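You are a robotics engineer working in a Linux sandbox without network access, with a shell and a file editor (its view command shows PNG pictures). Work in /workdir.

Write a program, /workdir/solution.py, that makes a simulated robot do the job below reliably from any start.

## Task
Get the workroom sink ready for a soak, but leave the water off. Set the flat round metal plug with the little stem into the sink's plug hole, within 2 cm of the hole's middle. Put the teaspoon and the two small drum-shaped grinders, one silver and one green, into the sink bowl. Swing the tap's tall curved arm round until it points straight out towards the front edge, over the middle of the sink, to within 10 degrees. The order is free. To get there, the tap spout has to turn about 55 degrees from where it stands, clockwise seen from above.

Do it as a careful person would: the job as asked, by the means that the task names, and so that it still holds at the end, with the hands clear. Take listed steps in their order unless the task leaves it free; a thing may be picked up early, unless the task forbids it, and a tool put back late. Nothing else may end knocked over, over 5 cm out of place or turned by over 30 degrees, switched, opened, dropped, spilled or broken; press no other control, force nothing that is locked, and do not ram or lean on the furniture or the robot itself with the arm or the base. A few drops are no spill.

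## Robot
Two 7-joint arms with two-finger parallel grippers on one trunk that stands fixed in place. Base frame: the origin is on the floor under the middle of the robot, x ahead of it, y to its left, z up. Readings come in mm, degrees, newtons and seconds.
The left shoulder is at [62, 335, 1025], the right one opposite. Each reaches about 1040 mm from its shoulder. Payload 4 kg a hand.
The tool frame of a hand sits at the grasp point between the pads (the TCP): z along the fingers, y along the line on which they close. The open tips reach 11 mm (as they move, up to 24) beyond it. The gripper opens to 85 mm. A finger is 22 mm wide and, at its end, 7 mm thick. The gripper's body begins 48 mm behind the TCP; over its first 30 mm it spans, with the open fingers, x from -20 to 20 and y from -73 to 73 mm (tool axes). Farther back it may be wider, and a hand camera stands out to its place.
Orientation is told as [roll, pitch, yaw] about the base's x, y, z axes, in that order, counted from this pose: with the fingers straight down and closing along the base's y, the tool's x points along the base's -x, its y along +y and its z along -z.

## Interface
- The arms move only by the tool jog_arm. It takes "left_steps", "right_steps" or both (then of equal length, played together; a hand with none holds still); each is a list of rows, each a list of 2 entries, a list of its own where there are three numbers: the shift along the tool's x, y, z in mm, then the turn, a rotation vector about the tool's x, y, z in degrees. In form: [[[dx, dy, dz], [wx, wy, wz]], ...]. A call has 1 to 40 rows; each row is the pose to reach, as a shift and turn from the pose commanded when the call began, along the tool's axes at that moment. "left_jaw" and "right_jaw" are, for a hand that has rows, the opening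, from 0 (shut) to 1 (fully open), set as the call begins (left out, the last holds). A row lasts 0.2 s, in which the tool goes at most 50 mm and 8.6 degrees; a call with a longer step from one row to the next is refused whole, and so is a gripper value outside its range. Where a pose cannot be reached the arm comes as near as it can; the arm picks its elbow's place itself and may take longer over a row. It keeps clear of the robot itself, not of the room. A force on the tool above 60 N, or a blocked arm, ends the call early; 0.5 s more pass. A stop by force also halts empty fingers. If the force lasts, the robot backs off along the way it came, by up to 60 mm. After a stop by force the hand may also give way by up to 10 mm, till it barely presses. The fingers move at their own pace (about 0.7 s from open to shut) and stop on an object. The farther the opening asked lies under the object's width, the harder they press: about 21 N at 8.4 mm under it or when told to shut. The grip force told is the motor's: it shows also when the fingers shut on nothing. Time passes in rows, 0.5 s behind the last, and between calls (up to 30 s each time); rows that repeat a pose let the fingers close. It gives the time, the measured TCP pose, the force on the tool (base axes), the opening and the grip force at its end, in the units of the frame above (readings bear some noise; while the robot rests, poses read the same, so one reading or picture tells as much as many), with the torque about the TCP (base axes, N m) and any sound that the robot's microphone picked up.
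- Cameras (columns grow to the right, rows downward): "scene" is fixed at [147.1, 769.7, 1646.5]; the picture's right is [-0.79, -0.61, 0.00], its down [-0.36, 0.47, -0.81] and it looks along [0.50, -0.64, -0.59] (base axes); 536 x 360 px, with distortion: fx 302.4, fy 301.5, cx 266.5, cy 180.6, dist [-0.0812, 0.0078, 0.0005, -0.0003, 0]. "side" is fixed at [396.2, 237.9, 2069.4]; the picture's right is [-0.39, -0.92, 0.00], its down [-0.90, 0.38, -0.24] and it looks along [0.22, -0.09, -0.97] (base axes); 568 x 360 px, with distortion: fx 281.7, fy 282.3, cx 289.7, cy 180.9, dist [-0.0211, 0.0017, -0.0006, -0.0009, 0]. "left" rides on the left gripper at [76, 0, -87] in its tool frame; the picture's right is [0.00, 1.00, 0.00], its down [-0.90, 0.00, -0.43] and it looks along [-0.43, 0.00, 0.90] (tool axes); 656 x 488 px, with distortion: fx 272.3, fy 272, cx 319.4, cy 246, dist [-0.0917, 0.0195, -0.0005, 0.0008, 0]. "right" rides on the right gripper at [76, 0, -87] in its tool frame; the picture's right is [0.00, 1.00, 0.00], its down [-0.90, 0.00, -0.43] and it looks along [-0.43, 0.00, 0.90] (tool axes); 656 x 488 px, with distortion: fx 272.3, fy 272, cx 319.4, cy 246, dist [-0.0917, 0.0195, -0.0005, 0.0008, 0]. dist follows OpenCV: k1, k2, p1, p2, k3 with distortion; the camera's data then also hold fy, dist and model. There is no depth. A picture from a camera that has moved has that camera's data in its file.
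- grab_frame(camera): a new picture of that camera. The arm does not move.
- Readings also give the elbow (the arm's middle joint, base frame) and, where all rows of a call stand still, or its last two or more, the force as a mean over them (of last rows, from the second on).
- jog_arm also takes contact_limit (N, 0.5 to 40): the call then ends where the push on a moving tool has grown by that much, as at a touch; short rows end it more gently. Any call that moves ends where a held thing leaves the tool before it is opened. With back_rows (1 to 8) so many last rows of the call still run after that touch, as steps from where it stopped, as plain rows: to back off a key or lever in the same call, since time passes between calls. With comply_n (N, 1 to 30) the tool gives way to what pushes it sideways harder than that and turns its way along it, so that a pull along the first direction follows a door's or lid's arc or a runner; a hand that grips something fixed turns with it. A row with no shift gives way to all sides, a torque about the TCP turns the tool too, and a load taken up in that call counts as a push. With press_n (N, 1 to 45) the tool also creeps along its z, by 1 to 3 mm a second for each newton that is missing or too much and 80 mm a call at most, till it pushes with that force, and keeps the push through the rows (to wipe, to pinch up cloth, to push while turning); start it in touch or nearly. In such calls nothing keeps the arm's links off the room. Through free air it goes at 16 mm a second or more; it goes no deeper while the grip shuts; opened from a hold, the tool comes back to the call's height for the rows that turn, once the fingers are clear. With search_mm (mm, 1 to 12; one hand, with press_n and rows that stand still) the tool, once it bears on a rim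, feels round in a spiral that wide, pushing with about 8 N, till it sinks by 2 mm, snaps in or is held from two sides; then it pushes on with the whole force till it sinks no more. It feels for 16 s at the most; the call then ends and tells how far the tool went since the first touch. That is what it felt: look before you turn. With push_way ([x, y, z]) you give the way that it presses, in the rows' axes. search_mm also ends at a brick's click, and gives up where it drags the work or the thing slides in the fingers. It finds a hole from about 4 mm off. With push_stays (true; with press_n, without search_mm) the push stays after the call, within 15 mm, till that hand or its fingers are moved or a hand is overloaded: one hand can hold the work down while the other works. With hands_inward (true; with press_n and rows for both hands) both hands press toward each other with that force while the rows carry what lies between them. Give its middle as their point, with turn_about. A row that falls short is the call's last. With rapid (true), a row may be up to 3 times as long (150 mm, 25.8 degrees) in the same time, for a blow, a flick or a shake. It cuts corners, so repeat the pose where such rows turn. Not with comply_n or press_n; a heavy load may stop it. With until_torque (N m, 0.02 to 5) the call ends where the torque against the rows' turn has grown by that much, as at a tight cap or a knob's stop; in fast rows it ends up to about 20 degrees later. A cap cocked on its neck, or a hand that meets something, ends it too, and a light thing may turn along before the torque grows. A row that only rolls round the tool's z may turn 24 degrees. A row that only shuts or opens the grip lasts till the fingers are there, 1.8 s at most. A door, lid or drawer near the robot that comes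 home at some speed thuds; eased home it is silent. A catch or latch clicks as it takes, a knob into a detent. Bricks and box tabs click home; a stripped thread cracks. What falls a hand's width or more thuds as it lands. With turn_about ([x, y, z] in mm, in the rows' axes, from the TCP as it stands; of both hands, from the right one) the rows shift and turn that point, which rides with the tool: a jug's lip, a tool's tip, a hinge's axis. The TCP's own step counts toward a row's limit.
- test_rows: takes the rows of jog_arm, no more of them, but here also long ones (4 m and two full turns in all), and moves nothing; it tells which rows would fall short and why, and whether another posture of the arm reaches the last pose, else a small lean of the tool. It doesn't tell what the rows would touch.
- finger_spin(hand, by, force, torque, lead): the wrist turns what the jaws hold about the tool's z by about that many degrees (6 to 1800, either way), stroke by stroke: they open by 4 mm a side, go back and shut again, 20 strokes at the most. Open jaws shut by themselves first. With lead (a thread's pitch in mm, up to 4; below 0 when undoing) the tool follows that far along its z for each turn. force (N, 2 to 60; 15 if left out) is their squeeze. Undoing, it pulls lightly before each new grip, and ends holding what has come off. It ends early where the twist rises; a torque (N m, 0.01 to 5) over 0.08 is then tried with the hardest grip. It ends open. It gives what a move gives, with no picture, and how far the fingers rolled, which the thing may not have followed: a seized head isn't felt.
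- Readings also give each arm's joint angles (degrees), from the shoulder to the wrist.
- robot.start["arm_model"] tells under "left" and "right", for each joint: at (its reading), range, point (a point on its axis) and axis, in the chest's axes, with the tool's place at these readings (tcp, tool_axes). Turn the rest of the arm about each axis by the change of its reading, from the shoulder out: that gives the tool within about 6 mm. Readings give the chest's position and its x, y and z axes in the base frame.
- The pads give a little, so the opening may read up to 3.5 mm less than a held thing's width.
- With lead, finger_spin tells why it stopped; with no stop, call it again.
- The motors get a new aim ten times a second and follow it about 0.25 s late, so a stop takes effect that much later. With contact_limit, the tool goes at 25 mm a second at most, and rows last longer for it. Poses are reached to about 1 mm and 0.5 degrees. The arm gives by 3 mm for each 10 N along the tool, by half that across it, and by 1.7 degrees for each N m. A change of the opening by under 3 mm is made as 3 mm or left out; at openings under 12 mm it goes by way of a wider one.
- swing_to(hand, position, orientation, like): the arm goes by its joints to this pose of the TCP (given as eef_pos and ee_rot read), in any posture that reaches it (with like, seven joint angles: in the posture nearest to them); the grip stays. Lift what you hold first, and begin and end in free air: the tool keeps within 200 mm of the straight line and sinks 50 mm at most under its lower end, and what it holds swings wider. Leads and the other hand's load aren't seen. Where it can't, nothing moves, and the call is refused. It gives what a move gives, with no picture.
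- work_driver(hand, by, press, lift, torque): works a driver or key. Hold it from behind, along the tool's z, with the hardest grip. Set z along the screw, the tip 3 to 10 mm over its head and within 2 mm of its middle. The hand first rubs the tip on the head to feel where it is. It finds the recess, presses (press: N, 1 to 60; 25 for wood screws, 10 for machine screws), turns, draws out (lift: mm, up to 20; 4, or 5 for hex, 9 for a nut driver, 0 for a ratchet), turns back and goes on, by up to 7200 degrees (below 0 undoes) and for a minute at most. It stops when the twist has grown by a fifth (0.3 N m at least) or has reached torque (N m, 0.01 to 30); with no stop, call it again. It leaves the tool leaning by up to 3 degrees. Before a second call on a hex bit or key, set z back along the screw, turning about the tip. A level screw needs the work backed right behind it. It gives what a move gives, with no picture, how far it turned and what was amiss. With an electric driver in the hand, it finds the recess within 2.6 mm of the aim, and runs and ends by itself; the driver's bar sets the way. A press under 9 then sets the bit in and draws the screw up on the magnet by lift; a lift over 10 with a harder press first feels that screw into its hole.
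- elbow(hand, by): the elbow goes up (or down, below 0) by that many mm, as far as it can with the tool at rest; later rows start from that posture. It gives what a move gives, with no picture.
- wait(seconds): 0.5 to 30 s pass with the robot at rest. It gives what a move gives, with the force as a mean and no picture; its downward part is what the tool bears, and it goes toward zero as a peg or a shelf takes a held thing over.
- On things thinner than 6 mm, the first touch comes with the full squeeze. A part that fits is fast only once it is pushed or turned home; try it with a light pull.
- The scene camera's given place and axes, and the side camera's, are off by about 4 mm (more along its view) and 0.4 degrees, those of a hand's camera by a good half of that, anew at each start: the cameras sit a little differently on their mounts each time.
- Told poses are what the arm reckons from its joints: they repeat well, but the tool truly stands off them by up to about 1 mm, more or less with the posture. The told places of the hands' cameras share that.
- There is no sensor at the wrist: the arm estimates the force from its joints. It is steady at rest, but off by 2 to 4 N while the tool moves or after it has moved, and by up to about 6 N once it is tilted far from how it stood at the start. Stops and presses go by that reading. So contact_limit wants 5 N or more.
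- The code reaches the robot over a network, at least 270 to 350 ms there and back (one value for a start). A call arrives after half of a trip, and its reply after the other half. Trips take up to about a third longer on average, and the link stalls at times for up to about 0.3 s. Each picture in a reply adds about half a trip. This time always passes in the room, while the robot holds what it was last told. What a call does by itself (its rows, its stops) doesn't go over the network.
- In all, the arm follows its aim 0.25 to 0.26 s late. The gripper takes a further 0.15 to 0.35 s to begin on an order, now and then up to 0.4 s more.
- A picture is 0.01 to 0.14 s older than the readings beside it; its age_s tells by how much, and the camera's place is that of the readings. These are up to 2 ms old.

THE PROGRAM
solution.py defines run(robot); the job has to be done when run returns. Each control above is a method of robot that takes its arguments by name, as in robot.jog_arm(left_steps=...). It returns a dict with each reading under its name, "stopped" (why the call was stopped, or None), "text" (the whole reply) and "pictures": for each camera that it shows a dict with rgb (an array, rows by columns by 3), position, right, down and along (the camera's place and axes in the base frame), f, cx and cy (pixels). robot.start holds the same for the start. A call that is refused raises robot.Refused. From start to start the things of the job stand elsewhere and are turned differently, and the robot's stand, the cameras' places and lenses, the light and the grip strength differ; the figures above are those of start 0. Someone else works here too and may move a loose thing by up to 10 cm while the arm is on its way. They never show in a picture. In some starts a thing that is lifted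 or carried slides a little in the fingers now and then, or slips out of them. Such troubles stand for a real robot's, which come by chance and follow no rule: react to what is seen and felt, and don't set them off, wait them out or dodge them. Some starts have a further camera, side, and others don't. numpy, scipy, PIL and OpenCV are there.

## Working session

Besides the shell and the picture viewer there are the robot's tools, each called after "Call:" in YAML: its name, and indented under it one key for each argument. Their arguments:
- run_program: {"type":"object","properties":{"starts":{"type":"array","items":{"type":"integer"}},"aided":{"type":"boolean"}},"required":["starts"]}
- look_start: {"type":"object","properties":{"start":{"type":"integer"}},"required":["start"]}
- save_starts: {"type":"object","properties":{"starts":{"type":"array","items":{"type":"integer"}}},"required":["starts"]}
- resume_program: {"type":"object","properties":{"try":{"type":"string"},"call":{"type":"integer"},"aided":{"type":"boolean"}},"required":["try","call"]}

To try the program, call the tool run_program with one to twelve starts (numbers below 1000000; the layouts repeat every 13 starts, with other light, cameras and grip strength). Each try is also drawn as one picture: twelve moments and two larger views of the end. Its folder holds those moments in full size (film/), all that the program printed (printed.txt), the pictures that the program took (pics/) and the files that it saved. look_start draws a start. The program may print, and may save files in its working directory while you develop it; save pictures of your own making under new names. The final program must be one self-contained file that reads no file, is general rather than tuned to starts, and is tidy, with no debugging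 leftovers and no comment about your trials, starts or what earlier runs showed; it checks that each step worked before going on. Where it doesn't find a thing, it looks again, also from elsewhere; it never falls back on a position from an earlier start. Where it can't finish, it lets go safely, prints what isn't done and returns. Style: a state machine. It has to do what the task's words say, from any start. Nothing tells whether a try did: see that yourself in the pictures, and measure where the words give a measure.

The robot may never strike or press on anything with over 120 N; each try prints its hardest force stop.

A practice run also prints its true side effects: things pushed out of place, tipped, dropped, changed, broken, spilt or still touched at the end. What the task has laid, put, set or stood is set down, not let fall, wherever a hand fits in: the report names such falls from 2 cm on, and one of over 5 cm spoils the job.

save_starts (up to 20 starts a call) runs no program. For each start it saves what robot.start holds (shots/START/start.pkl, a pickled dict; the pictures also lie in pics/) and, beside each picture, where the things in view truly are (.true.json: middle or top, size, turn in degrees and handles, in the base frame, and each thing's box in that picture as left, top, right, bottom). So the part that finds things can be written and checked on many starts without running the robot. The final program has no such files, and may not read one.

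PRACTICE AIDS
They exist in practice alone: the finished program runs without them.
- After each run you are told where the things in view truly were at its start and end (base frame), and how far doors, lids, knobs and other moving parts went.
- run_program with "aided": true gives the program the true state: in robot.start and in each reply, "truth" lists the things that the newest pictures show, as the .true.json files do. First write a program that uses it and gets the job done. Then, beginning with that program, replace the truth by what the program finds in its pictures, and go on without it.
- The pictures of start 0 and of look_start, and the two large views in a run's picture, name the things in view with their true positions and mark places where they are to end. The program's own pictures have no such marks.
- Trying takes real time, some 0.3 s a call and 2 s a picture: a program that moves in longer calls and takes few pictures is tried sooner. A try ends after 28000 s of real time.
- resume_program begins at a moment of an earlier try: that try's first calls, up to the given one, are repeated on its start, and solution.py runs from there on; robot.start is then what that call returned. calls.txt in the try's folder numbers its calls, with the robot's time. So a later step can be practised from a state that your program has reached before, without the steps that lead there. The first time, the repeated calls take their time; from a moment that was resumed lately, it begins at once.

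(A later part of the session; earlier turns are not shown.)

Call:
run_program:
  starts: [1,2,3,4,5,6]
  aided: true

```text
start 1: the program ran to its end; ended at 261 s after 106 calls; force stops 0; side effects: none; picture: runs/007_start1/film.png
truly, at the start (base frame, mm): plug middle [915.0, 375.0, 923.0], turned -45.0 degrees; kitchen sink plug hole top [867.0, -111.0, 740.0], turned -94.0 degrees; used sticky grinder middle [590.0, 503.0, 931.0], turned 80.0 degrees; sink bowl inside top [837.0, -109.0, 740.0], turned -94.0 degrees; used sticky grinder middle [621.0, -402.0, 931.0], turned 56.0 degrees; teaspoon middle [717.0, -548.0, 917.0], turned -32.0 degrees; tap spout middle [1022.0, -187.0, 1182.0], turned to 55.0 degrees (shut 0.0, open 60.0)
truly, at the end (base frame, mm): plug middle [868.0, -116.0, 754.0], turned -93.0 degrees; kitchen sink plug hole top [867.0, -111.0, 740.0], turned -94.0 degrees; used sticky grinder middle [789.0, -10.0, 761.0], turned 36.0 degrees; sink bowl inside top [837.0, -109.0, 740.0], turned -94.0 degrees; used sticky grinder middle [778.0, -209.0, 761.0], turned 73.0 degrees; teaspoon middle [903.0, -217.0, 747.0], turned 27.0 degrees; tap spout middle [993.0, -123.0, 1182.0], turned to 1.6 degrees (shut 0.0, open 60.0)
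truly, parts that move: tap spout turns from 0 (shut) to 60 (open) degrees: 55 at the start, 1.6 to 55.4 on the way, 1.6 at the end; spray bottle trigger turns from 0 (shut) to 20 (open) degrees: -0 at the start, -0 to -0 on the way, -0 at the end; tap lever turns from 0 (shut) to 40 (open) degrees: -0 at the start, -0 to -0 on the way, -0 at the end; sink unit cupboard door turns from 0 (shut) to 94 (open) degrees: 0 at the start, 0 to 0 on the way, 0 at the end; left sink unit sink cupboard door turns from 0 (shut) to 94 (open) degrees: 0 at the start, 0 to 0 on the way, 0 at the end; right sink unit sink cupboard door turns from 0 (shut) to 94 (open) degrees: 0 at the start, 0 to 0 on the way, 0 at the end; top sink unit drawer slides from 0 (shut) to 475 (open) mm: 0 at the start, 0 to 0 on the way, 0 at the end; second sink unit drawer slides from 0 (shut) to 475 (open) mm: 0 at the start, 0 to 0 on the way, 0 at the end
   #88 t219 jog_arm r n=5 jaw=0.00 pose [121.5, -155.7, 1129.0, 40.3, 65.2] q [-4, 58, 25, 32, 101, -58, -110] F [1.7, -3.1, -1.0] w 22.4 g 35 
   #89 t226 jog_arm r n=19 mit=40.00 pose [41.0, -28.9, 1130.1, -7.2, 65.1] q [52, 74, 110, 62, 92, -50, -176] F [-5.3, -2.9, -1.6] w 22.4 g 35 
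      TEXT ['right hand out of reach, approached as far as the arm can: row 17 (row 17: joint 7 at its end (1 is at the shoulder); short by 7.0 mm and 2.0 degrees)']
   #90 t229 jog_arm r n=5 jaw=1.00 pose [40.7, -28.6, 1129.9, -7.2, 65.1] q [52, 74, 110, 62, 92, -49, -176] F [-0.5, -1.2, -1.7] w 84.8 g 0 
   #91 t231 jog_arm r n=5 pose [-15.1, -19.6, 1156.5, -6.3, 65.1] q [60, 71, 111, 72, 94, -51, -171] F [1.1, -3.2, -1.1] w 84.8 g 0 
> check_spout teaspoon
   #92 t232 jog_arm r n=3 pose [-112.6, -19.8, 1183.0, -3.2, 69.8] q [75, 69, 116, 93, 88, -48, -154] F [0.1, -2.2, -0.7] w 84.8 g 0 
   #93 grab right
   #94 t236 jog_arm r n=7 pose [-80.9, -123.6, 1183.7, 37.2, 70.3] q [39, 52, 96, 93, 58, -91, -92] F [-0.9, -2.5, -1.1] w 84.8 g 0 
   #95 grab right
      spout (0.4328366188405198, 10.0)
> turn_spout teaspoon
   #96 t238 jog_arm r n=5 pose [-12.5, -47.1, 1155.6, 12.6, 65.0] q [54, 63, 104, 82, 69, -58, -130] F [0.0, -1.2, -1.1] w 84.8 g 0 
   #97 t242 jog_arm r n=13 mit=7.00 pose [44.5, -34.3, 1128.1, 12.6, 65.0] q [48, 67, 99, 72, 68, -54, -135] F [0.9, -2.8, -1.7] w 84.8 g 0 
   #98 t244 jog_arm r n=5 jaw=0.00 pose [44.3, -34.5, 1128.5, 13.1, 65.0] q [48, 67, 99, 72, 67, -54, -134] F [0.3, -3.0, -0.6] w 22.4 g 35 
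   #99 t246 jog_arm r n=4 mit=40.00 pose [40.4, -0.7, 1128.9, 2.1, 64.8] q [52, 71, 105, 65, 83, -48, -161] F [-4.4, -2.9, -0.1] w 22.4 g 35 
   #100 t250 jog_arm r n=5 jaw=1.00 pose [40.9, -0.9, 1128.7, 2.1, 64.9] q [52, 71, 105, 65, 83, -48, -161] F [0.3, -1.5, -1.5] w 85.2 g 0 
   #101 t252 jog_arm r n=5 pose [-17.6, -2.5, 1156.6, 2.6, 64.9] q [60, 68, 108, 76, 84, -51, -155] F [0.3, -1.0, -1.8] w 85.2 g 0 
> check_spout teaspoon
   #102 t253 jog_arm r n=3 pose [-114.1, 2.7, 1183.0, -1.4, 69.8] q [76, 69, 116, 92, 88, -48, -155] F [0.5, -1.2, -2.2] w 85.2 g 0 
   #103 grab right
   #104 t257 jog_arm r n=7 pose [-79.8, -100.5, 1183.3, 38.7, 70.1] q [41, 52, 96, 92, 58, -90, -93] F [0.1, -2.8, -0.4] w 85.2 g 0 
   #105 grab right
      spout (0.46584189737648946, 1.0)
> finish teaspoon
   #106 t261 jog_arm r n=14 pose [-433.9, -394.4, 1201.2, -20.2, 20.0] q [50, 36, 138, 91, 136, -104, -128] F [-0.1, -0.3, 0.4] w 85.2 g 0 
The sink is ready for a soak.

start 2: the program ran to its end; ended at 476 s after 307 calls; force stops 0; side effects: none; picture: runs/007_start2/film.png
truly, at the start (base frame, mm): plug middle [176.0, 1037.0, 923.0], turned 143.0 degrees; kitchen sink plug hole top [532.0, 669.0, 740.0], turned -45.0 degrees; used sticky grinder middle [288.0, 870.0, 931.0], turned 142.0 degrees; sink bowl inside top [510.0, 647.0, 740.0], turned -45.0 degrees; used sticky grinder middle [832.0, 379.0, 931.0], turned -31.0 degrees; teaspoon middle [688.0, 344.0, 917.0], turned -57.0 degrees; tap spout middle [690.0, 737.0, 1182.0], turned to 55.0 degrees (shut 0.0, open 60.0)
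truly, at the end (base frame, mm): plug middle [176.0, 1037.0, 923.0], turned 143.0 degrees; kitchen sink plug hole top [532.0, 669.0, 740.0], turned -45.0 degrees; used sticky grinder middle [288.0, 870.0, 931.0], turned 142.0 degrees; sink bowl inside top [510.0, 647.0, 740.0], turned -45.0 degrees; used sticky grinder middle [832.0, 379.0, 931.0], turned -31.0 degrees; teaspoon middle [688.0, 344.0, 917.0], turned -57.0 degrees; tap spout middle [690.0, 737.0, 1182.0], turned to 55.0 degrees (shut 0.0, open 60.0)
truly, parts that move: tap spout turns from 0 (shut) to 60 (open) degrees: 55 at the start, 55 to 55 on the way, 55 at the end; spray bottle trigger turns from 0 (shut) to 20 (open) degrees: -0 at the start, -0 to -0 on the way, -0 at the end
, 76, -19] F [0.3, -1.5, -0.5] w 85.2 g 0 
   #284 grab left
   #285 t440 jog_arm l n=7 pose [-286.8, 408.3, 1201.4, 51.6, 28.5] q [-154, -10, -46, 90, -13, 68, 12] F [0.1, -2.0, -0.6] w 85.2 g 0 
   #286 grab left
survey: the left arm finds no clear way
> recover 
   #287 t442 jog_arm l n=5 jaw=1.00 pose [-286.8, 408.5, 1201.3, 51.6, 28.5] q [-154, -10, -46, 90, -13, 68, 12] F [0.0, -1.8, -0.6] w 85.2 g 0 
   #288 t444 jog_arm l n=4 pose [-301.8, 389.9, 1245.4, 51.6, 28.6] q [-149, -12, -38, 84, -14, 77, 13] F [1.2, -1.4, -1.3] w 85.2 g 0 
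> survey 
   #289 t446 jog_arm l n=4 pose [-310.8, 273.5, 1201.7, 38.6, 27.9] q [-140, -27, -24, 100, -26, 80, 31] F [0.6, -1.9, -0.7] w 85.2 g 0 
   #290 grab left
   #291 t449 jog_arm l n=7 pose [-89.5, 303.0, 1200.2, 25.1, 27.6] q [-120, 15, -68, 76, 22, 71, -16] F [1.1, -1.4, 0.3] w 85.2 g 0 
   #292 grab left
   #293 t452 jog_arm l n=4 pose [-74.7, 437.5, 1201.7, 36.6, 28.4] q [-113, 26, -58, 62, 32, 75, -19] F [0.3, -2.3, -0.3] w 85.2 g 0 
   #294 grab left
   #295 t456 jog_arm l n=7 pose [-285.5, 407.8, 1201.4, 51.6, 27.6] q [-152, -8, -46, 89, -11, 69, 10] F [0.2, -1.3, -0.5] w 85.2 g 0 
   #296 grab left
survey: the left arm finds no clear way
> recover 
   #297 t458 jog_arm l n=5 jaw=1.00 pose [-285.6, 407.9, 1201.4, 51.6, 27.6] q [-152, -8, -46, 89, -11, 69, 10] F [0.1, -1.3, -0.6] w 85.2 g 0 
   #298 t460 jog_arm l n=4 pose [-300.4, 390.1, 1245.4, 51.6, 27.7] q [-150, -11, -40, 83, -13, 78, 12] F [0.0, -0.8, -2.2] w 85.2 g 0 
> survey 
   #299 t462 jog_arm l n=4 pose [-311.4, 273.2, 1201.4, 38.4, 28.1] q [-141, -28, -25, 100, -26, 80, 32] F [0.1, -2.0, 0.4] w 85.2 g 0 
   #300 grab left
   #301 t466 jog_arm l n=7 pose [-91.1, 303.1, 1202.1, 25.3, 28.0] q [-122, 15, -70, 77, 22, 71, -17] F [0.4, -2.1, -0.6] w 85.2 g 0 
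   #302 grab left
   #303 t468 jog_arm l n=4 pose [-74.3, 437.5, 1200.9, 36.7, 27.6] q [-113, 27, -59, 61, 33, 77, -20] F [-0.4, -2.1, -0.7] w 85.2 g 0 
   #304 grab left
   #305 t471 jog_arm l n=7 pose [-286.4, 409.5, 1200.2, 51.2, 28.6] q [-156, -10, -47, 90, -14, 68, 13] F [-0.7, -1.6, 0.0] w 85.2 g 0 
   #306 grab left
survey: the left arm finds no clear way
> finish 
   #307 t475 jog_arm l n=13 pose [-219.2, -23.3, 1202.4, -19.4, 20.2] q [-122, -28, -50, 89, -36, 94, 40] F [0.2, -1.2, 0.2] w 85.2 g 0 
Not done: the plug is not in its place; the silver grinder is not in its place; the green grinder is not in its place; the teaspoon is not in its place; the spout does not point to the front

start 3: the program ran to its end; ended at 242 s after 99 calls; force stops 0; side effects: none; picture: runs/007_start3/film.png
truly, at the start (base frame, mm): plug middle [986.0, 247.0, 923.0], turned -128.0 degrees; kitchen sink plug hole top [861.0, -81.0, 740.0], turned -91.0 degrees; used sticky grinder middle [703.0, 318.0, 931.0], turned -32.0 degrees; sink bowl inside top [831.0, -81.0, 740.0], turned -91.0 degrees; used sticky grinder middle [840.0, -487.0, 931.0], turned 0.0 degrees; teaspoon middle [736.0, -413.0, 917.0], turned -117.0 degrees; tap spout middle [1021.0, -146.0, 1182.0], turned to 55.0 degrees (shut 0.0, open 60.0)
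truly, at the end (base frame, mm): plug middle [865.0, -78.0, 753.0], turned -170.0 degrees; kitchen sink plug hole top [861.0, -81.0, 740.0], turned -91.0 degrees; used sticky grinder middle [780.0, 23.0, 761.0], turned -74.0 degrees; sink bowl inside top [831.0, -81.0, 740.0], turned -91.0 degrees; used sticky grinder middle [779.0, -178.0, 761.0], turned 44.0 degrees; teaspoon middle [903.0, -178.0, 747.0], turned -150.0 degrees; tap spout middle [989.0, -81.0, 1182.0], turned to -1.1 degrees (shut 0.0, open 60.0); granite mortar middle [702.0, 521.0, 946.0], turned 89.0 degrees
truly, parts that move: tap spout turns from 0 (shut) to 60 (open) degrees: 55 at the start, -1.1 to 55.3 on the way, -1.1 at the end; spray bottle trigger turns from 0 (shut) to 20 (open) degrees: -0 at the start, -0 to -0 on the way, -0 at the end; tap lever turns from 0 (shut) to 40 (open) degrees: -0 at the start, -0 to -0 on the way, -0 at the end; left sink unit sink cupboard door turns from 0 (shut) to 94 (open) degrees: 0 at the start, 0 to 0 on the way, 0 at the end; top sink unit drawer slides from 0 (shut) to 475 (open) mm: 0 at the start, 0 to 0 on the way, 0 at the end; second sink unit drawer slides from 0 (shut) to 475 (open) mm: 0 at the start, 0 to 0 on the way, 0 at the end; right sink unit sink cupboard door turns from 0 (shut) to 94 (open) degrees: 0 at the start, 0 to 0 on the way, 0 at the end
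0
      find ['GRINDER'] n 1 z 740.0 score 0.45 at (-53+104.8j) off (-0.9+4j) turn 0.0
      find ['GRINDER'] n 1 z 740.0 score 0.72 at (-55.5-99.2j) off (0.3-1.4j) turn 0.0
      find ['SPOON'] n 1 z 740.0 score 0.63 at (75.1-95.5j) off (1.6-0.5j) turn 211.6
> choose 
> search plug
   #81 t200 jog_arm r n=4 pose [-84.9, 37.5, 1041.3, 0.5, 27.0] q [26, 47, -5, 42, 18, 68, -32] F [-0.3, 0.1, -0.6] w 85.2 g 0 
   #82 grab right
   #83 t202 jog_arm r n=5 pose [-54.7, -82.7, 1052.0, 25.7, 22.0] q [6, 49, -18, 35, 10, 75, 9] F [-0.8, -1.2, 0.1] w 85.2 g 0 
   #84 grab right
      find ['PLUG'] n 2 z 910.0 score 0.08 at (251.2-225.3j) off (218-223.9j) turn 0.0
      find ['PLUG'] n 2 z 740.0 score 0.49 at (29.3+3.4j) off (-4+4.8j) turn 0.0
> choose 
> check_spout plug
   #85 t206 jog_arm r n=11 pose [-29.3, -120.8, 1183.2, -13.3, 70.0] q [49, 34, 44, 81, 47, 18, -76] F [-0.7, -1.3, -1.2] w 85.2 g 0 
   #86 grab right
   #87 t209 jog_arm r n=7 pose [-17.1, -226.7, 1183.5, 26.4, 69.8] q [-9, 29, 4, 79, 97, -37, -85] F [-0.5, 0.4, -1.4] w 85.2 g 0 
   #88 grab right
      spout (0.5223169265817602, 55.5)
> turn_spout plug
   #89 t211 jog_arm r n=3 pose [77.5, -197.4, 1150.6, 40.0, 70.2] q [-10, 51, 6, 45, 106, -54, -97] F [-0.2, -0.6, -0.1] w 85.2 g 0 
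   #90 t215 jog_arm r n=13 mit=7.00 pose [124.9, -158.4, 1127.8, 40.0, 70.0] q [-6, 60, 9, 30, 108, -53, -106] F [-1.0, -1.7, -0.2] w 85.2 g 0 
   #91 t218 jog_arm r n=5 jaw=0.00 pose [124.5, -158.4, 1128.3, 40.0, 70.1] q [-6, 60, 9, 30, 108, -53, -106] F [0.5, -0.9, 0.6] w 22.4 g 40 
   #92 t226 jog_arm r n=19 mit=40.00 pose [42.7, -0.3, 1128.2, -16.8, 69.6] q [40, 52, 20, 49, 52, 42, -79] F [1.7, -3.5, -0.3] w 22.4 g 40 
   #93 t229 jog_arm r n=5 jaw=1.00 pose [42.4, 1.1, 1128.4, -16.1, 69.6] q [40, 51, 21, 50, 53, 40, -80] F [1.1, 0.0, -1.0] w 85.2 g 0 
   #94 t231 jog_arm r n=5 pose [-16.6, 17.5, 1150.9, -16.0, 69.6] q [47, 44, 24, 60, 56, 42, -85] F [-0.6, 0.5, -0.5] w 85.2 g 0 
> check_spout plug
   #95 t232 jog_arm r n=3 pose [-114.8, 6.0, 1183.4, -2.0, 70.4] q [58, 26, 33, 90, 75, 24, -98] F [-0.3, 0.3, -1.4] w 85.2 g 0 
   #96 grab right
   #97 t237 jog_arm r n=7 pose [-80.6, -98.9, 1181.4, 37.7, 69.8] q [-40, 39, -65, 87, 167, -11, -129] F [0.0, -0.5, 0.2] w 85.2 g 0 
   #98 grab right
      spout (0.48519675078576097, -2.0)
> finish plug
   #99 t242 jog_arm r n=14 pose [-460.6, -405.2, 1199.2, -24.4, 20.1] q [-102, -18, -48, 89, 157, -85, -153] F [-0.8, -1.4, 1.1] w 85.2 g 0 
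The sink is ready for a soak.

start 4: the program ran to its end; ended at 298 s after 126 calls; force stops 0; side effects: none; picture: runs/007_start4/film.png
truly, at the start (base frame, mm): plug middle [883.0, 473.0, 923.0], turned 76.0 degrees; kitchen sink plug hole top [835.0, -56.0, 740.0], turned -95.0 degrees; used sticky grinder middle [612.0, 441.0, 931.0], turned 121.0 degrees; sink bowl inside top [805.0, -53.0, 740.0], turned -95.0 degrees; used sticky grinder middle [735.0, -540.0, 931.0], turned -20.0 degrees; teaspoon middle [525.0, -512.0, 917.0], turned -29.0 degrees; tap spout middle [989.0, -134.0, 1182.0], turned to 55.0 degrees (shut 0.0, open 60.0)
truly, at the end (base frame, mm): plug middle [833.0, -56.0, 754.0], turned 44.0 degrees; kitchen sink plug hole top [835.0, -56.0, 740.0], turned -95.0 degrees; used sticky grinder middle [753.0, 52.0, 761.0], turned 88.0 degrees; sink bowl inside top [805.0, -53.0, 740.0], turned -95.0 degrees; used sticky grinder middle [743.0, -150.0, 761.0], turned 26.0 degrees; teaspoon middle [869.0, -159.0, 747.0], turned 31.0 degrees; tap spout middle [962.0, -68.0, 1182.0], turned to 0.5 degrees (shut 0.0, open 60.0); granite mortar middle [725.0, 556.0, 946.0], turned 85.0 degrees
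truly, parts that move: tap spout turns from 0 (shut) to 60 (open) degrees: 55 at the start, 0.5 to 55 on the way, 0.5 at the end; spray bottle trigger turns from 0 (shut) to 20 (open) degrees: -0 at the start, -0 to -0 on the way, -0 at the end; tap lever turns from 0 (shut) to 40 (open) degrees: -0 at the start, -0 to -0 on the way, -0 at the end; left sink unit sink cupboard door turns from 0 (shut) to 94 (open) degrees: 0 at the start, 0 to 0 on the way, 0 at the end; top sink unit drawer slides from 0 (shut) to 475 (open) mm: 0 at the start, 0 to 0 on the way, 0 at the end; second sink unit drawer slides from 0 (shut) to 475 (open) mm: 0 at the start, 0 to 0 on the way, 0 at the end; right sink unit sink cupboard door turns from 0 (shut) to 94 (open) degrees: 0 at the start, 0 to 0 on the way, 0 at the end
] w 84.8 g 0 
   #108 t255 jog_arm r n=5 jaw=0.00 pose [122.6, -157.1, 1129.9, 45.6, 65.4] q [0, 52, 20, 44, 102, -56, -102] F [1.8, -2.5, 0.0] w 22.4 g 22 
   #109 t263 jog_arm r n=19 mit=40.00 pose [42.5, -25.2, 1129.9, -2.5, 65.2] q [60, 69, 100, 66, 103, -42, -176] F [-0.8, -4.5, 1.7] w 22.4 g 22 
      TEXT ['right hand out of reach, approached as far as the arm can: row 17 (row 17: joint 7 at its end (1 is at the shoulder); short by 5.0 mm and 1.0 degrees)']
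   #110 t265 jog_arm r n=5 jaw=1.00 pose [43.0, -23.4, 1128.8, -1.8, 64.9] q [60, 68, 100, 66, 102, -42, -176] F [-0.2, -2.2, -0.4] w 85.1 g 0 
   #111 t267 jog_arm r n=5 pose [-16.4, -21.2, 1156.2, -1.8, 64.9] q [68, 65, 103, 75, 105, -43, -172] F [0.0, -1.3, 0.0] w 85.1 g 0 
> check_spout plug
   #112 t269 jog_arm r n=3 pose [-112.2, -31.9, 1183.8, 2.9, 70.0] q [85, 59, 106, 96, 95, -34, -151] F [1.6, -2.7, -0.1] w 85.1 g 0 
   #113 grab right
   #114 t273 jog_arm r n=7 pose [-71.4, -132.5, 1181.7, 42.9, 70.2] q [45, 43, 87, 96, 66, -83, -85] F [2.7, -0.4, -1.0] w 85.1 g 0 
   #115 grab right
      spout (0.4636662721791102, 7.0)
> turn_spout plug
   #116 t276 jog_arm r n=5 pose [-12.8, -41.8, 1156.4, 17.2, 64.6] q [63, 54, 92, 85, 78, -46, -125] F [0.4, -1.7, 0.1] w 85.1 g 0 
   #117 t280 jog_arm r n=13 mit=7.00 pose [42.8, -25.3, 1129.3, 17.1, 65.2] q [56, 59, 87, 75, 76, -43, -129] F [0.4, -1.2, 0.0] w 85.1 g 0 
   #118 t283 jog_arm r n=5 jaw=0.00 pose [42.7, -25.2, 1129.7, 17.1, 65.3] q [56, 59, 87, 75, 76, -43, -129] F [0.7, -1.3, 0.0] w 22.4 g 21 
   #119 t285 jog_arm r n=3 mit=40.00 pose [40.9, -1.8, 1129.6, 9.6, 65.0] q [59, 63, 91, 70, 89, -39, -151] F [-1.4, -4.4, 1.6] w 22.4 g 22 
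   #120 t287 jog_arm r n=5 jaw=1.00 pose [42.1, -1.0, 1128.2, 9.9, 65.0] q [59, 63, 91, 70, 89, -39, -151] F [1.0, -1.9, -0.3] w 85.1 g 0 
   #121 t289 jog_arm r n=5 pose [-16.2, -11.2, 1155.9, 9.8, 65.0] q [68, 58, 95, 80, 90, -40, -146] F [0.0, -2.3, -0.7] w 85.1 g 0 
> check_spout plug
   #122 t291 jog_arm r n=3 pose [-114.4, -13.7, 1183.6, 4.7, 69.9] q [86, 59, 105, 95, 95, -34, -151] F [0.6, -1.6, -0.7] w 85.1 g 0 
   #123 grab right
   #124 t294 jog_arm r n=7 pose [-70.6, -112.5, 1184.3, 44.2, 70.2] q [46, 44, 87, 95, 65, -83, -87] F [1.5, -0.5, -0.5] w 85.1 g 0 
   #125 grab right
      spout (0.4422297943037382, 0.5)
> finish plug
   #126 t298 jog_arm r n=14 pose [-394.0, -460.8, 1202.3, -20.1, 19.9] q [53, 34, 137, 91, 139, -101, -130] F [-0.2, -1.3, -0.4] w 85.1 g 0 
The sink is ready for a soak.

start 5: the program ran to its end; ended at 314 s after 122 calls; force stops 0; side effects: none; picture: runs/007_start5/film.png
truly, at the start (base frame, mm): plug middle [1034.0, 492.0, 923.0], turned -151.0 degrees; kitchen sink plug hole top [844.0, 119.0, 740.0], turned -90.0 degrees; used sticky grinder middle [575.0, 433.0, 931.0], turned -133.0 degrees; sink bowl inside top [814.0, 119.0, 740.0], turned -90.0 degrees; used sticky grinder middle [911.0, -207.0, 931.0], turned -167.0 degrees; teaspoon middle [937.0, -331.0, 917.0], turned 71.0 degrees; tap spout middle [1005.0, 56.0, 1182.0], turned to 55.0 degrees (shut 0.0, open 60.0)
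truly, at the end (base frame, mm): plug middle [846.0, 119.0, 754.0], turned -175.0 degrees; kitchen sink plug hole top [844.0, 119.0, 740.0], turned -90.0 degrees; used sticky grinder middle [759.0, 20.0, 761.0], turned -169.0 degrees; sink bowl inside top [814.0, 119.0, 740.0], turned -90.0 degrees; used sticky grinder middle [767.0, 200.0, 761.0], turned -119.0 degrees; teaspoon middle [887.0, 28.0, 747.0], turned 42.0 degrees; tap spout middle [972.0, 120.0, 1182.0], turned to -0.3 degrees (shut 0.0, open 60.0)
truly, parts that move: tap spout turns from 0 (shut) to 60 (open) degrees: 55 at the start, -0.3 to 55 on the way, -0.3 at the end; spray bottle trigger turns from 0 (shut) to 20 (open) degrees: -0 at the start, -0 to -0 on the way, -0 at the end; tap lever turns from 0 (shut) to 40 (open) degrees: -0 at the start, -0 to -0 on the way, -0 at the end; right sink unit sink cupboard door turns from 0 (shut) to 94 (open) degrees: 0 at the start, 0 to 0 on the way, 0 at the end; top sink unit drawer slides from 0 (shut) to 475 (open) mm: 0 at the start, 0 to 0 on the way, 0 at the end; left sink unit sink cupboard door turns from 0 (shut) to 94 (open) degrees: 0 at the start, 0 to 0 on the way, 0 at the end; second sink unit drawer slides from 0 (shut) to 475 (open) mm: 0 at the start, 0 to 0 on the way, 0 at the end
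ght
      find ['SPOON'] n 1 z 740.0 score 0.67 at (67.1-97.3j) off (-2.9+2.7j) turn 43.4
> choose 
> inspect_bowl teaspoon
   #105 t269 jog_arm r n=28 pose [-448.1, -595.8, 1199.3, -25.2, 20.3] q [-10, -11, 12, 92, 3, 79, -3] F [-0.2, -0.8, -0.6] w 85.3 g 0 
   #106 t273 jog_arm l n=15 pose [-111.7, 23.1, 1058.5, -16.7, 14.8] q [13, 42, -8, 45, 6, 79, -2] F [1.0, 1.8, 0.2] w 85.3 g 0 
   #107 grab left
      find ['PLUG'] n 1 z 740.0 score 0.56 at (32.5-0.7j) off (0.7-1.8j) turn 0.0
      find ['GRINDER'] n 1 z 740.0 score 0.75 at (-53-99.1j) off (-0.6+1.2j) turn 0.0
      find ['GRINDER'] n 1 z 740.0 score 0.78 at (-46.5+80.8j) off (5.5+4.5j) turn 0.0
      find ['SPOON'] n 1 z 740.0 score 0.80 at (71.1-93.4j) off (4+4j) turn 40.8
> choose 
> check_spout teaspoon
   #108 t277 jog_arm l n=11 pose [9.2, -45.2, 1184.0, -42.8, 70.0] q [-17, 45, -51, 66, -12, 19, 49] F [1.3, 0.0, 0.6] w 85.3 g 0 
   #109 grab left
   #110 t280 jog_arm l n=7 pose [-33.4, -145.7, 1184.6, -2.8, 70.1] q [68, 46, 63, 70, -16, 18, -26] F [0.6, 0.6, 0.1] w 85.3 g 0 
   #111 grab left
      spout (0.6030645926405287, 55.5)
> turn_spout teaspoon
   #112 t282 jog_arm l n=3 pose [60.6, -156.5, 1143.9, -2.1, 75.2] q [56, 59, 62, 55, -20, 15, -31] F [-0.6, -0.2, 1.3] w 85.3 g 0 
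   #113 t286 jog_arm l n=13 mit=7.00 pose [123.4, -155.9, 1127.0, -2.2, 74.7] q [45, 66, 61, 34, -21, 24, -34] F [0.2, 0.8, 1.4] w 85.3 g 0 
   #114 t289 jog_arm l n=5 jaw=0.00 pose [123.2, -156.2, 1127.2, -2.3, 74.7] q [45, 66, 61, 34, -21, 24, -34] F [-0.4, 0.5, 1.3] w 22.5 g 43 
   #115 t297 jog_arm l n=19 mit=40.00 pose [42.2, 1.4, 1127.8, -58.0, 74.8] q [-24, 75, -93, 49, 30, 42, 52] F [-0.7, -3.6, -0.5] w 22.5 g 43 
   #116 t300 jog_arm l n=5 jaw=1.00 pose [43.0, 3.0, 1128.0, -57.6, 74.9] q [-24, 75, -93, 49, 30, 41, 52] F [0.1, -0.3, 0.8] w 84.8 g 0 
   #117 t301 jog_arm l n=5 pose [8.8, 56.6, 1145.3, -57.6, 75.0] q [-33, 73, -94, 56, 28, 42, 51] F [2.0, -0.8, 0.5] w 84.8 g 0 
> check_spout teaspoon
   #118 t304 jog_arm l n=4 pose [-84.3, 93.2, 1182.4, -35.2, 70.2] q [-49, 42, -77, 92, 24, 10, 19] F [0.5, -0.9, 1.2] w 84.8 g 0 
   #119 grab left
   #120 t309 jog_arm l n=7 pose [-114.9, -12.3, 1183.5, 5.2, 70.1] q [84, 41, 85, 96, -47, 12, 6] F [1.0, -0.7, 0.6] w 84.8 g 0 
   #121 grab left
      spout (0.46208497020214734, 0.0)
> finish teaspoon
   #122 t314 jog_arm l n=15 pose [-444.5, 358.7, 1201.7, 24.8, 19.7] q [101, 14, 147, 91, -15, 83, 20] F [1.3, 0.4, -0.5] w 84.8 g 0 
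The sink is ready for a soak.

start 6: the program ran to its end; ended at 266 s after 109 calls; force stops 0; side effects: none; picture: runs/007_start6/film.png
truly, at the start (base frame, mm): plug middle [541.0, 342.0, 923.0], turned 158.0 degrees; kitchen sink plug hole top [849.0, 57.0, 740.0], turned -88.0 degrees; used sticky grinder middle [672.0, 531.0, 931.0], turned -125.0 degrees; sink bowl inside top [819.0, 56.0, 740.0], turned -88.0 degrees; used sticky grinder middle [735.0, -404.0, 931.0], turned 95.0 degrees; teaspoon middle [548.0, -441.0, 917.0], turned 73.0 degrees; tap spout middle [1011.0, -3.0, 1182.0], turned to 55.0 degrees (shut 0.0, open 60.0)
truly, at the end (base frame, mm): plug middle [848.0, 57.0, 754.0], turned 138.0 degrees; kitchen sink plug hole top [849.0, 57.0, 740.0], turned -88.0 degrees; used sticky grinder middle [815.0, -69.0, 761.0], turned 162.0 degrees; sink bowl inside top [819.0, 56.0, 740.0], turned -88.0 degrees; used sticky grinder middle [763.0, 156.0, 761.0], turned 156.0 degrees; teaspoon middle [734.0, 6.0, 747.0], turned 105.0 degrees; tap spout middle [976.0, 59.0, 1182.0], turned to 0.8 degrees (shut 0.0, open 60.0); granite mortar middle [668.0, 652.0, 946.0], turned 92.0 degrees
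truly, parts that move: tap spout turns from 0 (shut) to 60 (open) degrees: 55 at the start, 0.8 to 55.6 on the way, 0.8 at the end; spray bottle trigger turns from 0 (shut) to 20 (open) degrees: -0 at the start, -0 to -0 on the way, -0 at the end; tap lever turns from 0 (shut) to 40 (open) degrees: -0 at the start, -0 to -0 on the way, -0 at the end; right sink unit sink cupboard door turns from 0 (shut) to 94 (open) degrees: 0 at the start, 0 to 0 on the way, 0 at the end; top sink unit drawer slides from 0 (shut) to 475 (open) mm: 0 at the start, 0 to 0 on the way, 0 at the end; second sink unit drawer slides from 0 (shut) to 475 (open) mm: 0 at the start, 0 to 0 on the way, 0 at the end; left sink unit sink cupboard door turns from 0 (shut) to 94 (open) degrees: 0 at the start, 0 to 0 on the way, 0 at the end
f (1.9-2.7j) turn 0.0
      find ['GRINDER'] n 1 z 740.0 score 0.66 at (-52.8+99.5j) off (-0.9+0.8j) turn 0.0
      find ['SPOON'] n 1 z 740.0 score 0.67 at (-85.9-53.5j) off (-6.6-4.8j) turn 102.5
> choose 
> check_spout teaspoon
   #93 t226 jog_arm r n=11 pose [-34.0, -138.2, 1183.3, -6.3, 70.2] q [53, 34, 37, 78, 53, 20, -80] F [-0.6, -2.1, -1.6] w 85.2 g 0 
   #94 grab right
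   #95 t229 jog_arm r n=7 pose [-6.5, -244.6, 1182.2, 33.4, 69.9] q [-5, 32, -4, 76, 103, -34, -89] F [-0.1, -3.0, -0.8] w 85.2 g 0 
   #96 grab right
      spout (0.5149047198153092, 56.0)
> turn_spout teaspoon
   #97 t231 jog_arm r n=3 pose [76.4, -191.8, 1156.9, 32.9, 64.9] q [7, 45, 8, 52, 118, -37, -114] F [-0.8, -2.1, -2.1] w 85.2 g 0 
   #98 t234 jog_arm r n=14 mit=7.00 pose [125.4, -158.2, 1129.2, 33.0, 65.0] q [10, 55, 13, 36, 120, -40, -124] F [0.1, -3.4, -0.9] w 85.2 g 0 
   #99 t237 jog_arm r n=5 jaw=0.00 pose [125.5, -158.2, 1128.9, 33.0, 65.0] q [10, 55, 13, 36, 120, -40, -123] F [-0.2, -3.0, -1.0] w 22.3 g 22 
   #100 t248 jog_arm r n=19 mit=40.00 pose [41.2, -3.2, 1129.3, 5.3, 65.5] q [58, 74, 107, 51, 88, -48, -176] F [2.0, -5.6, 0.4] w 22.3 g 22 
   #101 t252 jog_arm r n=5 jaw=1.00 pose [40.7, -2.9, 1129.3, 5.2, 65.5] q [58, 74, 107, 51, 88, -48, -176] F [-0.8, -2.2, -1.6] w 85.2 g 0 
   #102 t253 jog_arm r n=5 pose [40.7, -2.9, 1129.3, 5.3, 65.5] q [58, 74, 107, 51, 88, -48, -176] F [-1.0, -2.0, -1.6] w 85.2 g 0 
      TEXT ['right hand out of reach, approached as far as the arm can: row 1 (row 1: joint 7 at its end (1 is at the shoulder); short by 12.0 mm and 1.0 degrees)']
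turn spout: the right arm fell short of its pose
> recover teaspoon
   #103 t254 jog_arm r n=5 jaw=1.00 pose [40.7, -2.9, 1129.3, 5.3, 65.5] q [58, 74, 107, 51, 88, -48, -176] F [-0.7, -1.9, -1.5] w 85.2 g 0 
   #104 t256 jog_arm r n=4 pose [-4.5, -7.2, 1150.5, 5.2, 65.5] q [64, 71, 108, 62, 89, -49, -170] F [-1.0, -2.2, -2.4] w 85.2 g 0 
> choose 
> check_spout teaspoon
   #105 t258 jog_arm r n=4 pose [-114.0, -15.4, 1182.4, 4.7, 70.0] q [82, 70, 114, 84, 87, -48, -158] F [-0.3, -1.8, 0.1] w 85.2 g 0 
   #106 grab right
   #107 t261 jog_arm r n=7 pose [-69.5, -115.0, 1184.3, 44.3, 70.1] q [48, 58, 98, 84, 51, -90, -100] F [0.7, -1.1, -2.1] w 85.2 g 0 
   #108 grab right
      spout (0.5060121612694657, 1.5)
> finish teaspoon
   #109 t266 jog_arm r n=17 pose [-460.4, -523.3, 1200.7, -26.4, 19.6] q [52, 34, 137, 91, 139, -101, -130] F [0.1, 0.0, -0.4] w 85.2 g 0 
The sink is ready for a soak.
```

```bash
cd /workdir; cat > dev/lg.sh <<'E'
#!/bin/bash
# compact log: states, plans, finds, setbacks, stops
for r in "$@"; do for d in /workdir/runs/${r}*; do echo "=== $d"; grep -v '^   #[0-9]* grab' $d/printed.txt | awk '!/^   #/ || /STOP|REFUSED/' | grep -v '^> \(grasp\|carry\|choose\|approach\|set_down\)' | sed -e 's/q \[[^]]*\] //' -e 's/stopped in row//' | cut -c1-190; done; done
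E
chmod +x dev/lg.sh; dev/lg.sh 007_start1 007_start3 007_start4
```

```text
=== /workdir/runs/007_start1
> find_sink 
      find ['SINK_SHAPE'] n 1 z 910.0 score 0.74 at (841.5-134.9j) off (141.5-134.9j) turn -4.9
      find ['SINK_SHAPE'] n 1 z 910.0 score 0.85 at (839.9-106.5j) off (139.9-106.5j) turn -4.0
      find ['SINK_SHAPE'] n 1 z 910.0 score 0.31 at (358.7+936.4j) off (-341.3+936.4j) turn 53.5
      find ['SINK_SHAPE'] n 1 z 910.0 score 0.32 at (690.4-215.6j) off (-9.6-215.6j) turn -4.5
      find ['SINK_SHAPE'] n 1 z 910.0 score 0.88 at (-4.6-7.5j) off (-4.6-7.5j) turn -0.4
      find ['DRAIN_SHAPE'] n 1 z 740.0 score 0.78 at (32.4-0.5j) off (2.4-0.5j) turn 0.0
   frame (837.1-114.4j) -4.33
> survey 
      find ['PLUG'] n 8 z 910.0 score 0.76 at (42.3+494j) off (42.3+494j) turn 0.0
      find ['GRINDER'] n 8 z 910.0 score 0.63 at (-290.2+596.9j) off (-290.2+596.9j) turn 0.0
      find ['GRINDER'] n 8 z 910.0 score 0.88 at (-196.9-307.3j) off (-196.9-307.3j) turn 0.0
      find ['SPOON'] n 8 z 910.0 score 0.80 at (-91.9-442.4j) off (-91.9-442.4j) turn 332.8
    plug (42.332033715711916+493.9999999999999j) 0.0
    silver grinder (-290.2431226404623+596.8628608065972j) 0.0
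    green grinder (-196.87811213603686-307.31518485831134j) 0.0
    teaspoon (-91.93027854966441-442.4060177116815j) 332.80038055115523
   plan plug cost 11.3 left [33.0, 492.0, 944.0, 12.0, 44.0] [22.0, 5.0, 774.0, -35.0, 44.0] 740.0 cpu 0.0
      find ['PLUG'] n 1 z 910.0 score 0.81 at (41.6+493j) off (-0.7-1j) turn 0.0
      find ['PLUG'] n 1 z 740.0 score 0.61 at (31.4-1.7j) off (1.4-1.7j) turn 0.0
   plan silver grinder cost 5.0 left [-292.0, 596.0, 939.0, 22.0, 20.0] [-56.0, 101.0, 769.0, -21.0, 20.0] 740.0 cpu 0.6
      find ['GRINDER'] n 1 z 910.0 score 0.57 at (-292.2+595.5j) off (-2-1.4j) turn 0.0
   #47 t123 jog_arm l n=7 mit=7.00 pose [-55.7, 100.6, 769.2, -20.7, 20.0] F [-0.6, 1.1, -1.2] w 53.6 g 34 STOP  7 (left hand): the force on the tool changed by as much as was asked; the com
      find ['GRINDER'] n 1 z 740.0 score 0.75 at (-54.1+98.6j) off (0.9-1.4j) turn 0.0
   plan green grinder cost 4.1 right [-198.0, -307.0, 939.0, -4.0, 16.0] [-56.0, -100.0, 769.0, 14.0, 16.0] 740.0 cpu 0.5
      find ['GRINDER'] n 1 z 910.0 score 0.86 at (-196.6-307.3j) off (0.3-0j) turn 0.0
      find ['GRINDER'] n 1 z 740.0 score 0.89 at (-53.2-103.2j) off (1.8-3.2j) turn 0.0
   plan teaspoon cost 15.8 right [-98.0, -439.0, 938.0, -24.0, 28.0] [64.0, -104.0, 768.0, 32.0, 28.0] 740.0 cpu 0.5
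      find ['SPOON'] n 1 z 910.0 score 0.70 at (-91.4-441.3j) off (0.6+1.1j) turn 331.8
      find ['SPOON'] n 1 z 740.0 score 0.64 at (70.9-102.4j) off (0.9-2.4j) turn 32.8
> inspect_bowl teaspoon
      find ['PLUG'] n 1 z 740.0 score 0.59 at (28.4-5.8j) off (-3-4.2j) turn 0.0
      find ['GRINDER'] n 1 z 740.0 score 0.57 at (-55+95.1j) off (-0.8-3.4j) turn 0.0
      find ['GRINDER'] n 1 z 740.0 score 0.76 at (-53.1-104j) off (0.1-0.8j) turn 0.0
      find ['SPOON'] n 1 z 740.0 score 0.77 at (69.1-104.4j) off (-1.8-1.9j) turn 29.9
> check_spout teaspoon
      spout (0.5100716854612967, 54.5)
> turn_spout teaspoon
      TEXT ['right hand out of reach, approached as far as the arm can: row 17 (row 17: joint 7 at its end (1 is at the shoulder); short by 7.0 mm and 2.0 degrees)']
> check_spout teaspoon
      spout (0.4328366188405198, 10.0)
> turn_spout teaspoon
> check_spout teaspoon
      spout (0.46584189737648946, 1.0)
> finish teaspoon
The sink is ready for a soak.
=== /workdir/runs/007_start3
> find_sink 
      find ['SINK_SHAPE'] n 1 z 910.0 score 0.81 at (836.1-76.1j) off (136.1-76.1j) turn -0.6
      find ['SINK_SHAPE'] n 1 z 910.0 score 0.81 at (828.3-74.6j) off (128.3-74.6j) turn -0.6
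      find ['SINK_SHAPE'] n 1 z 910.0 score 0.39 at (689+455j) off (-11+455j) turn -0.3
      find ['SINK_SHAPE'] n 1 z 910.0 score 0.33 at (690.4-214.7j) off (-9.6-214.7j) turn -0.2
      find ['SINK_SHAPE'] n 1 z 910.0 score 0.74 at (-4.3-1.2j) off (-4.3-1.2j) turn 0.1
      find ['DRAIN_SHAPE'] n 1 z 740.0 score 0.74 at (33-0.3j) off (3-0.3j) turn 0.0
   frame (834.8-77.6j) -0.49
> survey 
      find ['PLUG'] n 8 z 910.0 score 0.55 at (149.1+327.7j) off (149.1+327.7j) turn 0.0
      find ['GRINDER'] n 8 z 910.0 score 0.72 at (-134.1+396j) off (-134.1+396j) turn 0.0
      find ['GRINDER'] n 8 z 910.0 score 0.85 at (11-406.5j) off (11-406.5j) turn 0.0
      find ['SPOON'] n 8 z 910.0 score 0.67 at (-90.4-329.9j) off (-90.4-329.9j) turn 244.9
    plug (149.1103247152649+327.7483592739756j) 0.0
    silver grinder (-134.1081677075966+396.00899457653946j) 0.0
    green grinder (10.973659566615906-406.46001510487565j) 0.0
    teaspoon (-90.3620756006412-329.9154619838802j) 244.88492450530424
   plan plug cost 13.0 left [140.0, 329.0, 943.0, -5.0, 48.0] [24.0, 7.0, 773.0, -47.0, 48.0] 740.0 cpu 0.0
      find ['PLUG'] n 1 z 910.0 score 0.76 at (149.3+327.2j) off (0.2-0.6j) turn 0.0
      find ['PLUG'] n 1 z 740.0 score 0.68 at (33.3-1.4j) off (3.3-1.4j) turn 0.0
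   plan silver grinder cost 5.4 left [-135.0, 396.0, 939.0, 19.0, 16.0] [-56.0, 100.0, 769.0, -23.0, 16.0] 740.0 cpu 0.5
      find ['GRINDER'] n 1 z 910.0 score 0.68 at (-134.6+395.2j) off (-0.5-0.9j) turn 0.0
      find ['GRINDER'] n 1 z 740.0 score 0.78 at (-52.1+100.7j) off (2.9+0.7j) turn 0.0
   plan green grinder cost 4.4 right [9.0, -406.0, 939.0, -10.0, 24.0] [-57.0, -101.0, 769.0, 33.0, 24.0] 740.0 cpu 0.5
      find ['GRINDER'] n 1 z 910.0 score 0.67 at (9.9-407.4j) off (-1.1-1j) turn 0.0
      find ['GRINDER'] n 1 z 740.0 score 0.75 at (-55.9-97.8j) off (-0.9+2.2j) turn 0.0
   plan teaspoon cost 17.7 right [-94.0, -337.0, 938.0, 64.0, 32.0] [64.0, -104.0, 768.0, 31.0, 32.0] 740.0 cpu 0.5
      find ['SPOON'] n 1 z 910.0 score 0.67 at (-97.4-334.3j) off (-7-4.4j) turn 245.5
      find ['SPOON'] n 1 z 740.0 score 0.61 at (73.4-95j) off (3.4+5j) turn 209.6
> inspect_bowl teaspoon
      find ['PLUG'] n 1 z 740.0 score 0.42 at (30.8+2.7j) off (-2.4+4.1j) turn 0.0
      find ['GRINDER'] n 1 z 740.0 score 0.45 at (-53+104.8j) off (-0.9+4j) turn 0.0
      find ['GRINDER'] n 1 z 740.0 score 0.72 at (-55.5-99.2j) off (0.3-1.4j) turn 0.0
      find ['SPOON'] n 1 z 740.0 score 0.63 at (75.1-95.5j) off (1.6-0.5j) turn 211.6
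> search plug
      find ['PLUG'] n 2 z 910.0 score 0.08 at (251.2-225.3j) off (218-223.9j) turn 0.0
      find ['PLUG'] n 2 z 740.0 score 0.49 at (29.3+3.4j) off (-4+4.8j) turn 0.0
> check_spout plug
      spout (0.5223169265817602, 55.5)
> turn_spout plug
> check_spout plug
      spout (0.48519675078576097, -2.0)
> finish plug
The sink is ready for a soak.
=== /workdir/runs/007_start4
> find_sink 
      find ['SINK_SHAPE'] n 1 z 910.0 score 0.84 at (805.5-44.3j) off (105.5-44.3j) turn -5.6
      find ['SINK_SHAPE'] n 1 z 910.0 score 0.83 at (798.9-50.6j) off (98.9-50.6j) turn -5.1
      find ['SINK_SHAPE'] n 1 z 910.0 score 0.27 at (384.6+948.2j) off (-315.4+948.2j) turn 50.1
      find ['SINK_SHAPE'] n 1 z 910.0 score 0.31 at (798.3-54.9j) off (98.3-54.9j) turn -5.5
      find ['SINK_SHAPE'] n 1 z 910.0 score 0.87 at (-3.5-9.9j) off (-3.5-9.9j) turn 0.6
      find ['DRAIN_SHAPE'] n 1 z 740.0 score 0.76 at (33-0.1j) off (3-0.1j) turn 0.0
   frame (804.1-54.1j) -5.02
> survey 
      find ['PLUG'] n 8 z 910.0 score 0.63 at (36.4+532j) off (36.4+532j) turn 0.0
      find ['GRINDER'] n 8 z 910.0 score 0.73 at (-229.3+476.1j) off (-229.3+476.1j) turn 0.0
      find ['GRINDER'] n 8 z 910.0 score 0.84 at (-28.8-488.5j) off (-28.8-488.5j) turn 0.0
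      find ['SPOON'] n 8 z 910.0 score 0.72 at (-240.8-477.5j) off (-240.8-477.5j) turn 336.1
    plug (36.374293944445114+532.0000000000001j) 0.0
    silver grinder (-229.28594675629202+476.073658986278j) 0.0
    green grinder (-28.809075789883455-488.50005359871534j) 0.0
    teaspoon (-240.7820629711478-477.5127785379932j) 336.14994485586436
   plan plug cost 9.3 left [28.0, 530.0, 945.0, 15.0, 32.0] [22.0, 3.0, 775.0, -22.0, 32.0] 740.0 cpu 0.0
      find ['PLUG'] n 1 z 910.0 score 0.81 at (37.4+531.6j) off (1-0.4j) turn 0.0
      find ['PLUG'] n 1 z 740.0 score 0.73 at (32.9-1.5j) off (2.9-1.5j) turn 0.0
   plan silver grinder cost 5.2 left [-230.0, 476.0, 939.0, 16.0, 16.0] [-56.0, 100.0, 769.0, -17.0, 16.0] 740.0 cpu 0.7
      find ['GRINDER'] n 1 z 910.0 score 0.82 at (-229.7+476.2j) off (-0.4+0.1j) turn 0.0
   #47 t123 jog_arm l n=7 mit=7.00 pose [-56.4, 100.8, 769.7, -17.0, 15.8] F [0.0, 0.5, 1.7] w 54.0 g 22 STOP  7 (left hand): the force on the tool changed by as much as was asked; the comma
      find ['GRINDER'] n 1 z 740.0 score 0.80 at (-53.4+99j) off (1.6-1j) turn 0.0
   plan green grinder cost 4.1 right [-30.0, -488.0, 939.0, -22.0, 16.0] [-56.0, -100.0, 769.0, 20.0, 16.0] 740.0 cpu 0.6
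      find ['GRINDER'] n 1 z 910.0 score 0.79 at (-28.9-489j) off (-0.1-0.5j) turn 0.0
   #60 t157 jog_arm r n=7 mit=7.00 pose [-54.8, -100.5, 794.3, 20.4, 16.3] F [-0.2, 0.1, 1.0] w 53.2 g 20 STOP  3 (right hand): the force on the tool changed by as much as was asked; the com
   #61 t159 jog_arm r n=7 mit=7.00 pose [-54.9, -101.2, 794.0, 20.4, 16.2] F [-0.1, -0.3, 1.3] w 53.2 g 21 STOP  3 (right hand): the force on the tool changed by as much as was asked; the co
   #62 t160 jog_arm r n=7 mit=7.00 pose [-55.3, -101.2, 793.9, 20.4, 16.1] F [-0.1, -0.3, 0.8] w 53.2 g 20 STOP  3 (right hand): the force on the tool changed by as much as was asked; the co
      find ['GRINDER'] n 1 z 740.0 score 0.78 at (-54.6-101.3j) off (0.4-1.3j) turn 0.0
   plan teaspoon cost 15.3 right [-247.0, -474.0, 938.0, -26.0, 24.0] [64.0, -104.0, 768.0, 37.0, 24.0] 740.0 cpu 0.6
      find ['SPOON'] n 1 z 910.0 score 0.72 at (-240.9-476.5j) off (-0.1+1j) turn 335.2
   #77 t197 jog_arm r n=7 mit=7.00 pose [65.2, -104.4, 766.6, 37.4, 24.0] F [-0.2, -0.7, 0.7] w 6.7 g 21 STOP  7 (right hand): the force on the tool changed by as much as was asked; the comm
      find ['SPOON'] n 1 z 740.0 score 0.69 at (70.7-100.4j) off (0.7-0.4j) turn 39.9
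> inspect_bowl teaspoon
      find ['PLUG'] n 1 z 740.0 score 0.45 at (30.4+0.3j) off (-2.6+1.8j) turn 0.0
      find ['GRINDER'] n 1 z 740.0 score 0.48 at (-60.5+101.8j) off (-7.1+2.8j) turn 0.0
      find ['GRINDER'] n 1 z 740.0 score 0.75 at (-54.5-101.5j) off (0.1-0.2j) turn 0.0
      find ['SPOON'] n 1 z 740.0 score 0.44 at (70.3-103.5j) off (-0.4-3.1j) turn 34.9
> search teaspoon
      find ['SPOON'] n 2 z 910.0 score 0.47 at (48.3-234.3j) off (-22.3-133.9j) turn 188.4
   plan teaspoon cost 13.7 right [41.0, -235.0, 938.0, 8.0, 24.0] [64.0, -104.0, 768.0, 37.0, 24.0] 740.0 cpu 0.6
      find ['SPOON'] n 1 z 910.0 score 0.40 at (58.5-238.1j) off (10.2-3.8j) turn 190.0
approach: the teaspoon is no longer where it was
> recover teaspoon
> search teaspoon
      find ['SPOON'] n 2 z 910.0 score 0.44 at (-137-249.8j) off (-185.3-15.5j) turn 175.9
      find ['SPOON'] n 2 z 740.0 score 0.50 at (71.5-104.6j) off (23.2+129.7j) turn 36.0
> inspect_bowl teaspoon
      find ['PLUG'] n 1 z 740.0 score 0.43 at (25.4-0.2j) off (-5-0.5j) turn 0.0
      find ['GRINDER'] n 1 z 740.0 score 0.48 at (-61.1+101.6j) off (-0.6-0.2j) turn 0.0
      find ['GRINDER'] n 1 z 740.0 score 0.75 at (-54.3-102j) off (0.3-0.5j) turn 0.0
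      find ['SPOON'] n 1 z 740.0 score 0.46 at (67.6-101.3j) off (-4+3.4j) turn 34.8
> search plug
      find ['PLUG'] n 2 z 910.0 score 0.10 at (210.4-24j) off (180-24.4j) turn 0.0
      find ['PLUG'] n 2 z 740.0 score 0.56 at (26.2-0.8j) off (-4.2-1.1j) turn 0.0
> check_spout plug
      spout (0.4972169018730065, 54.5)
> turn_spout plug
      TEXT ['right hand out of reach, approached as far as the arm can: row 17 (row 17: joint 7 at its end (1 is at the shoulder); short by 5.0 mm and 1.0 degrees)']
> check_spout plug
      spout (0.4636662721791102, 7.0)
> turn_spout plug
> check_spout plug
      spout (0.4422297943037382, 0.5)
> finish plug
The sink is ready for a soak.
```

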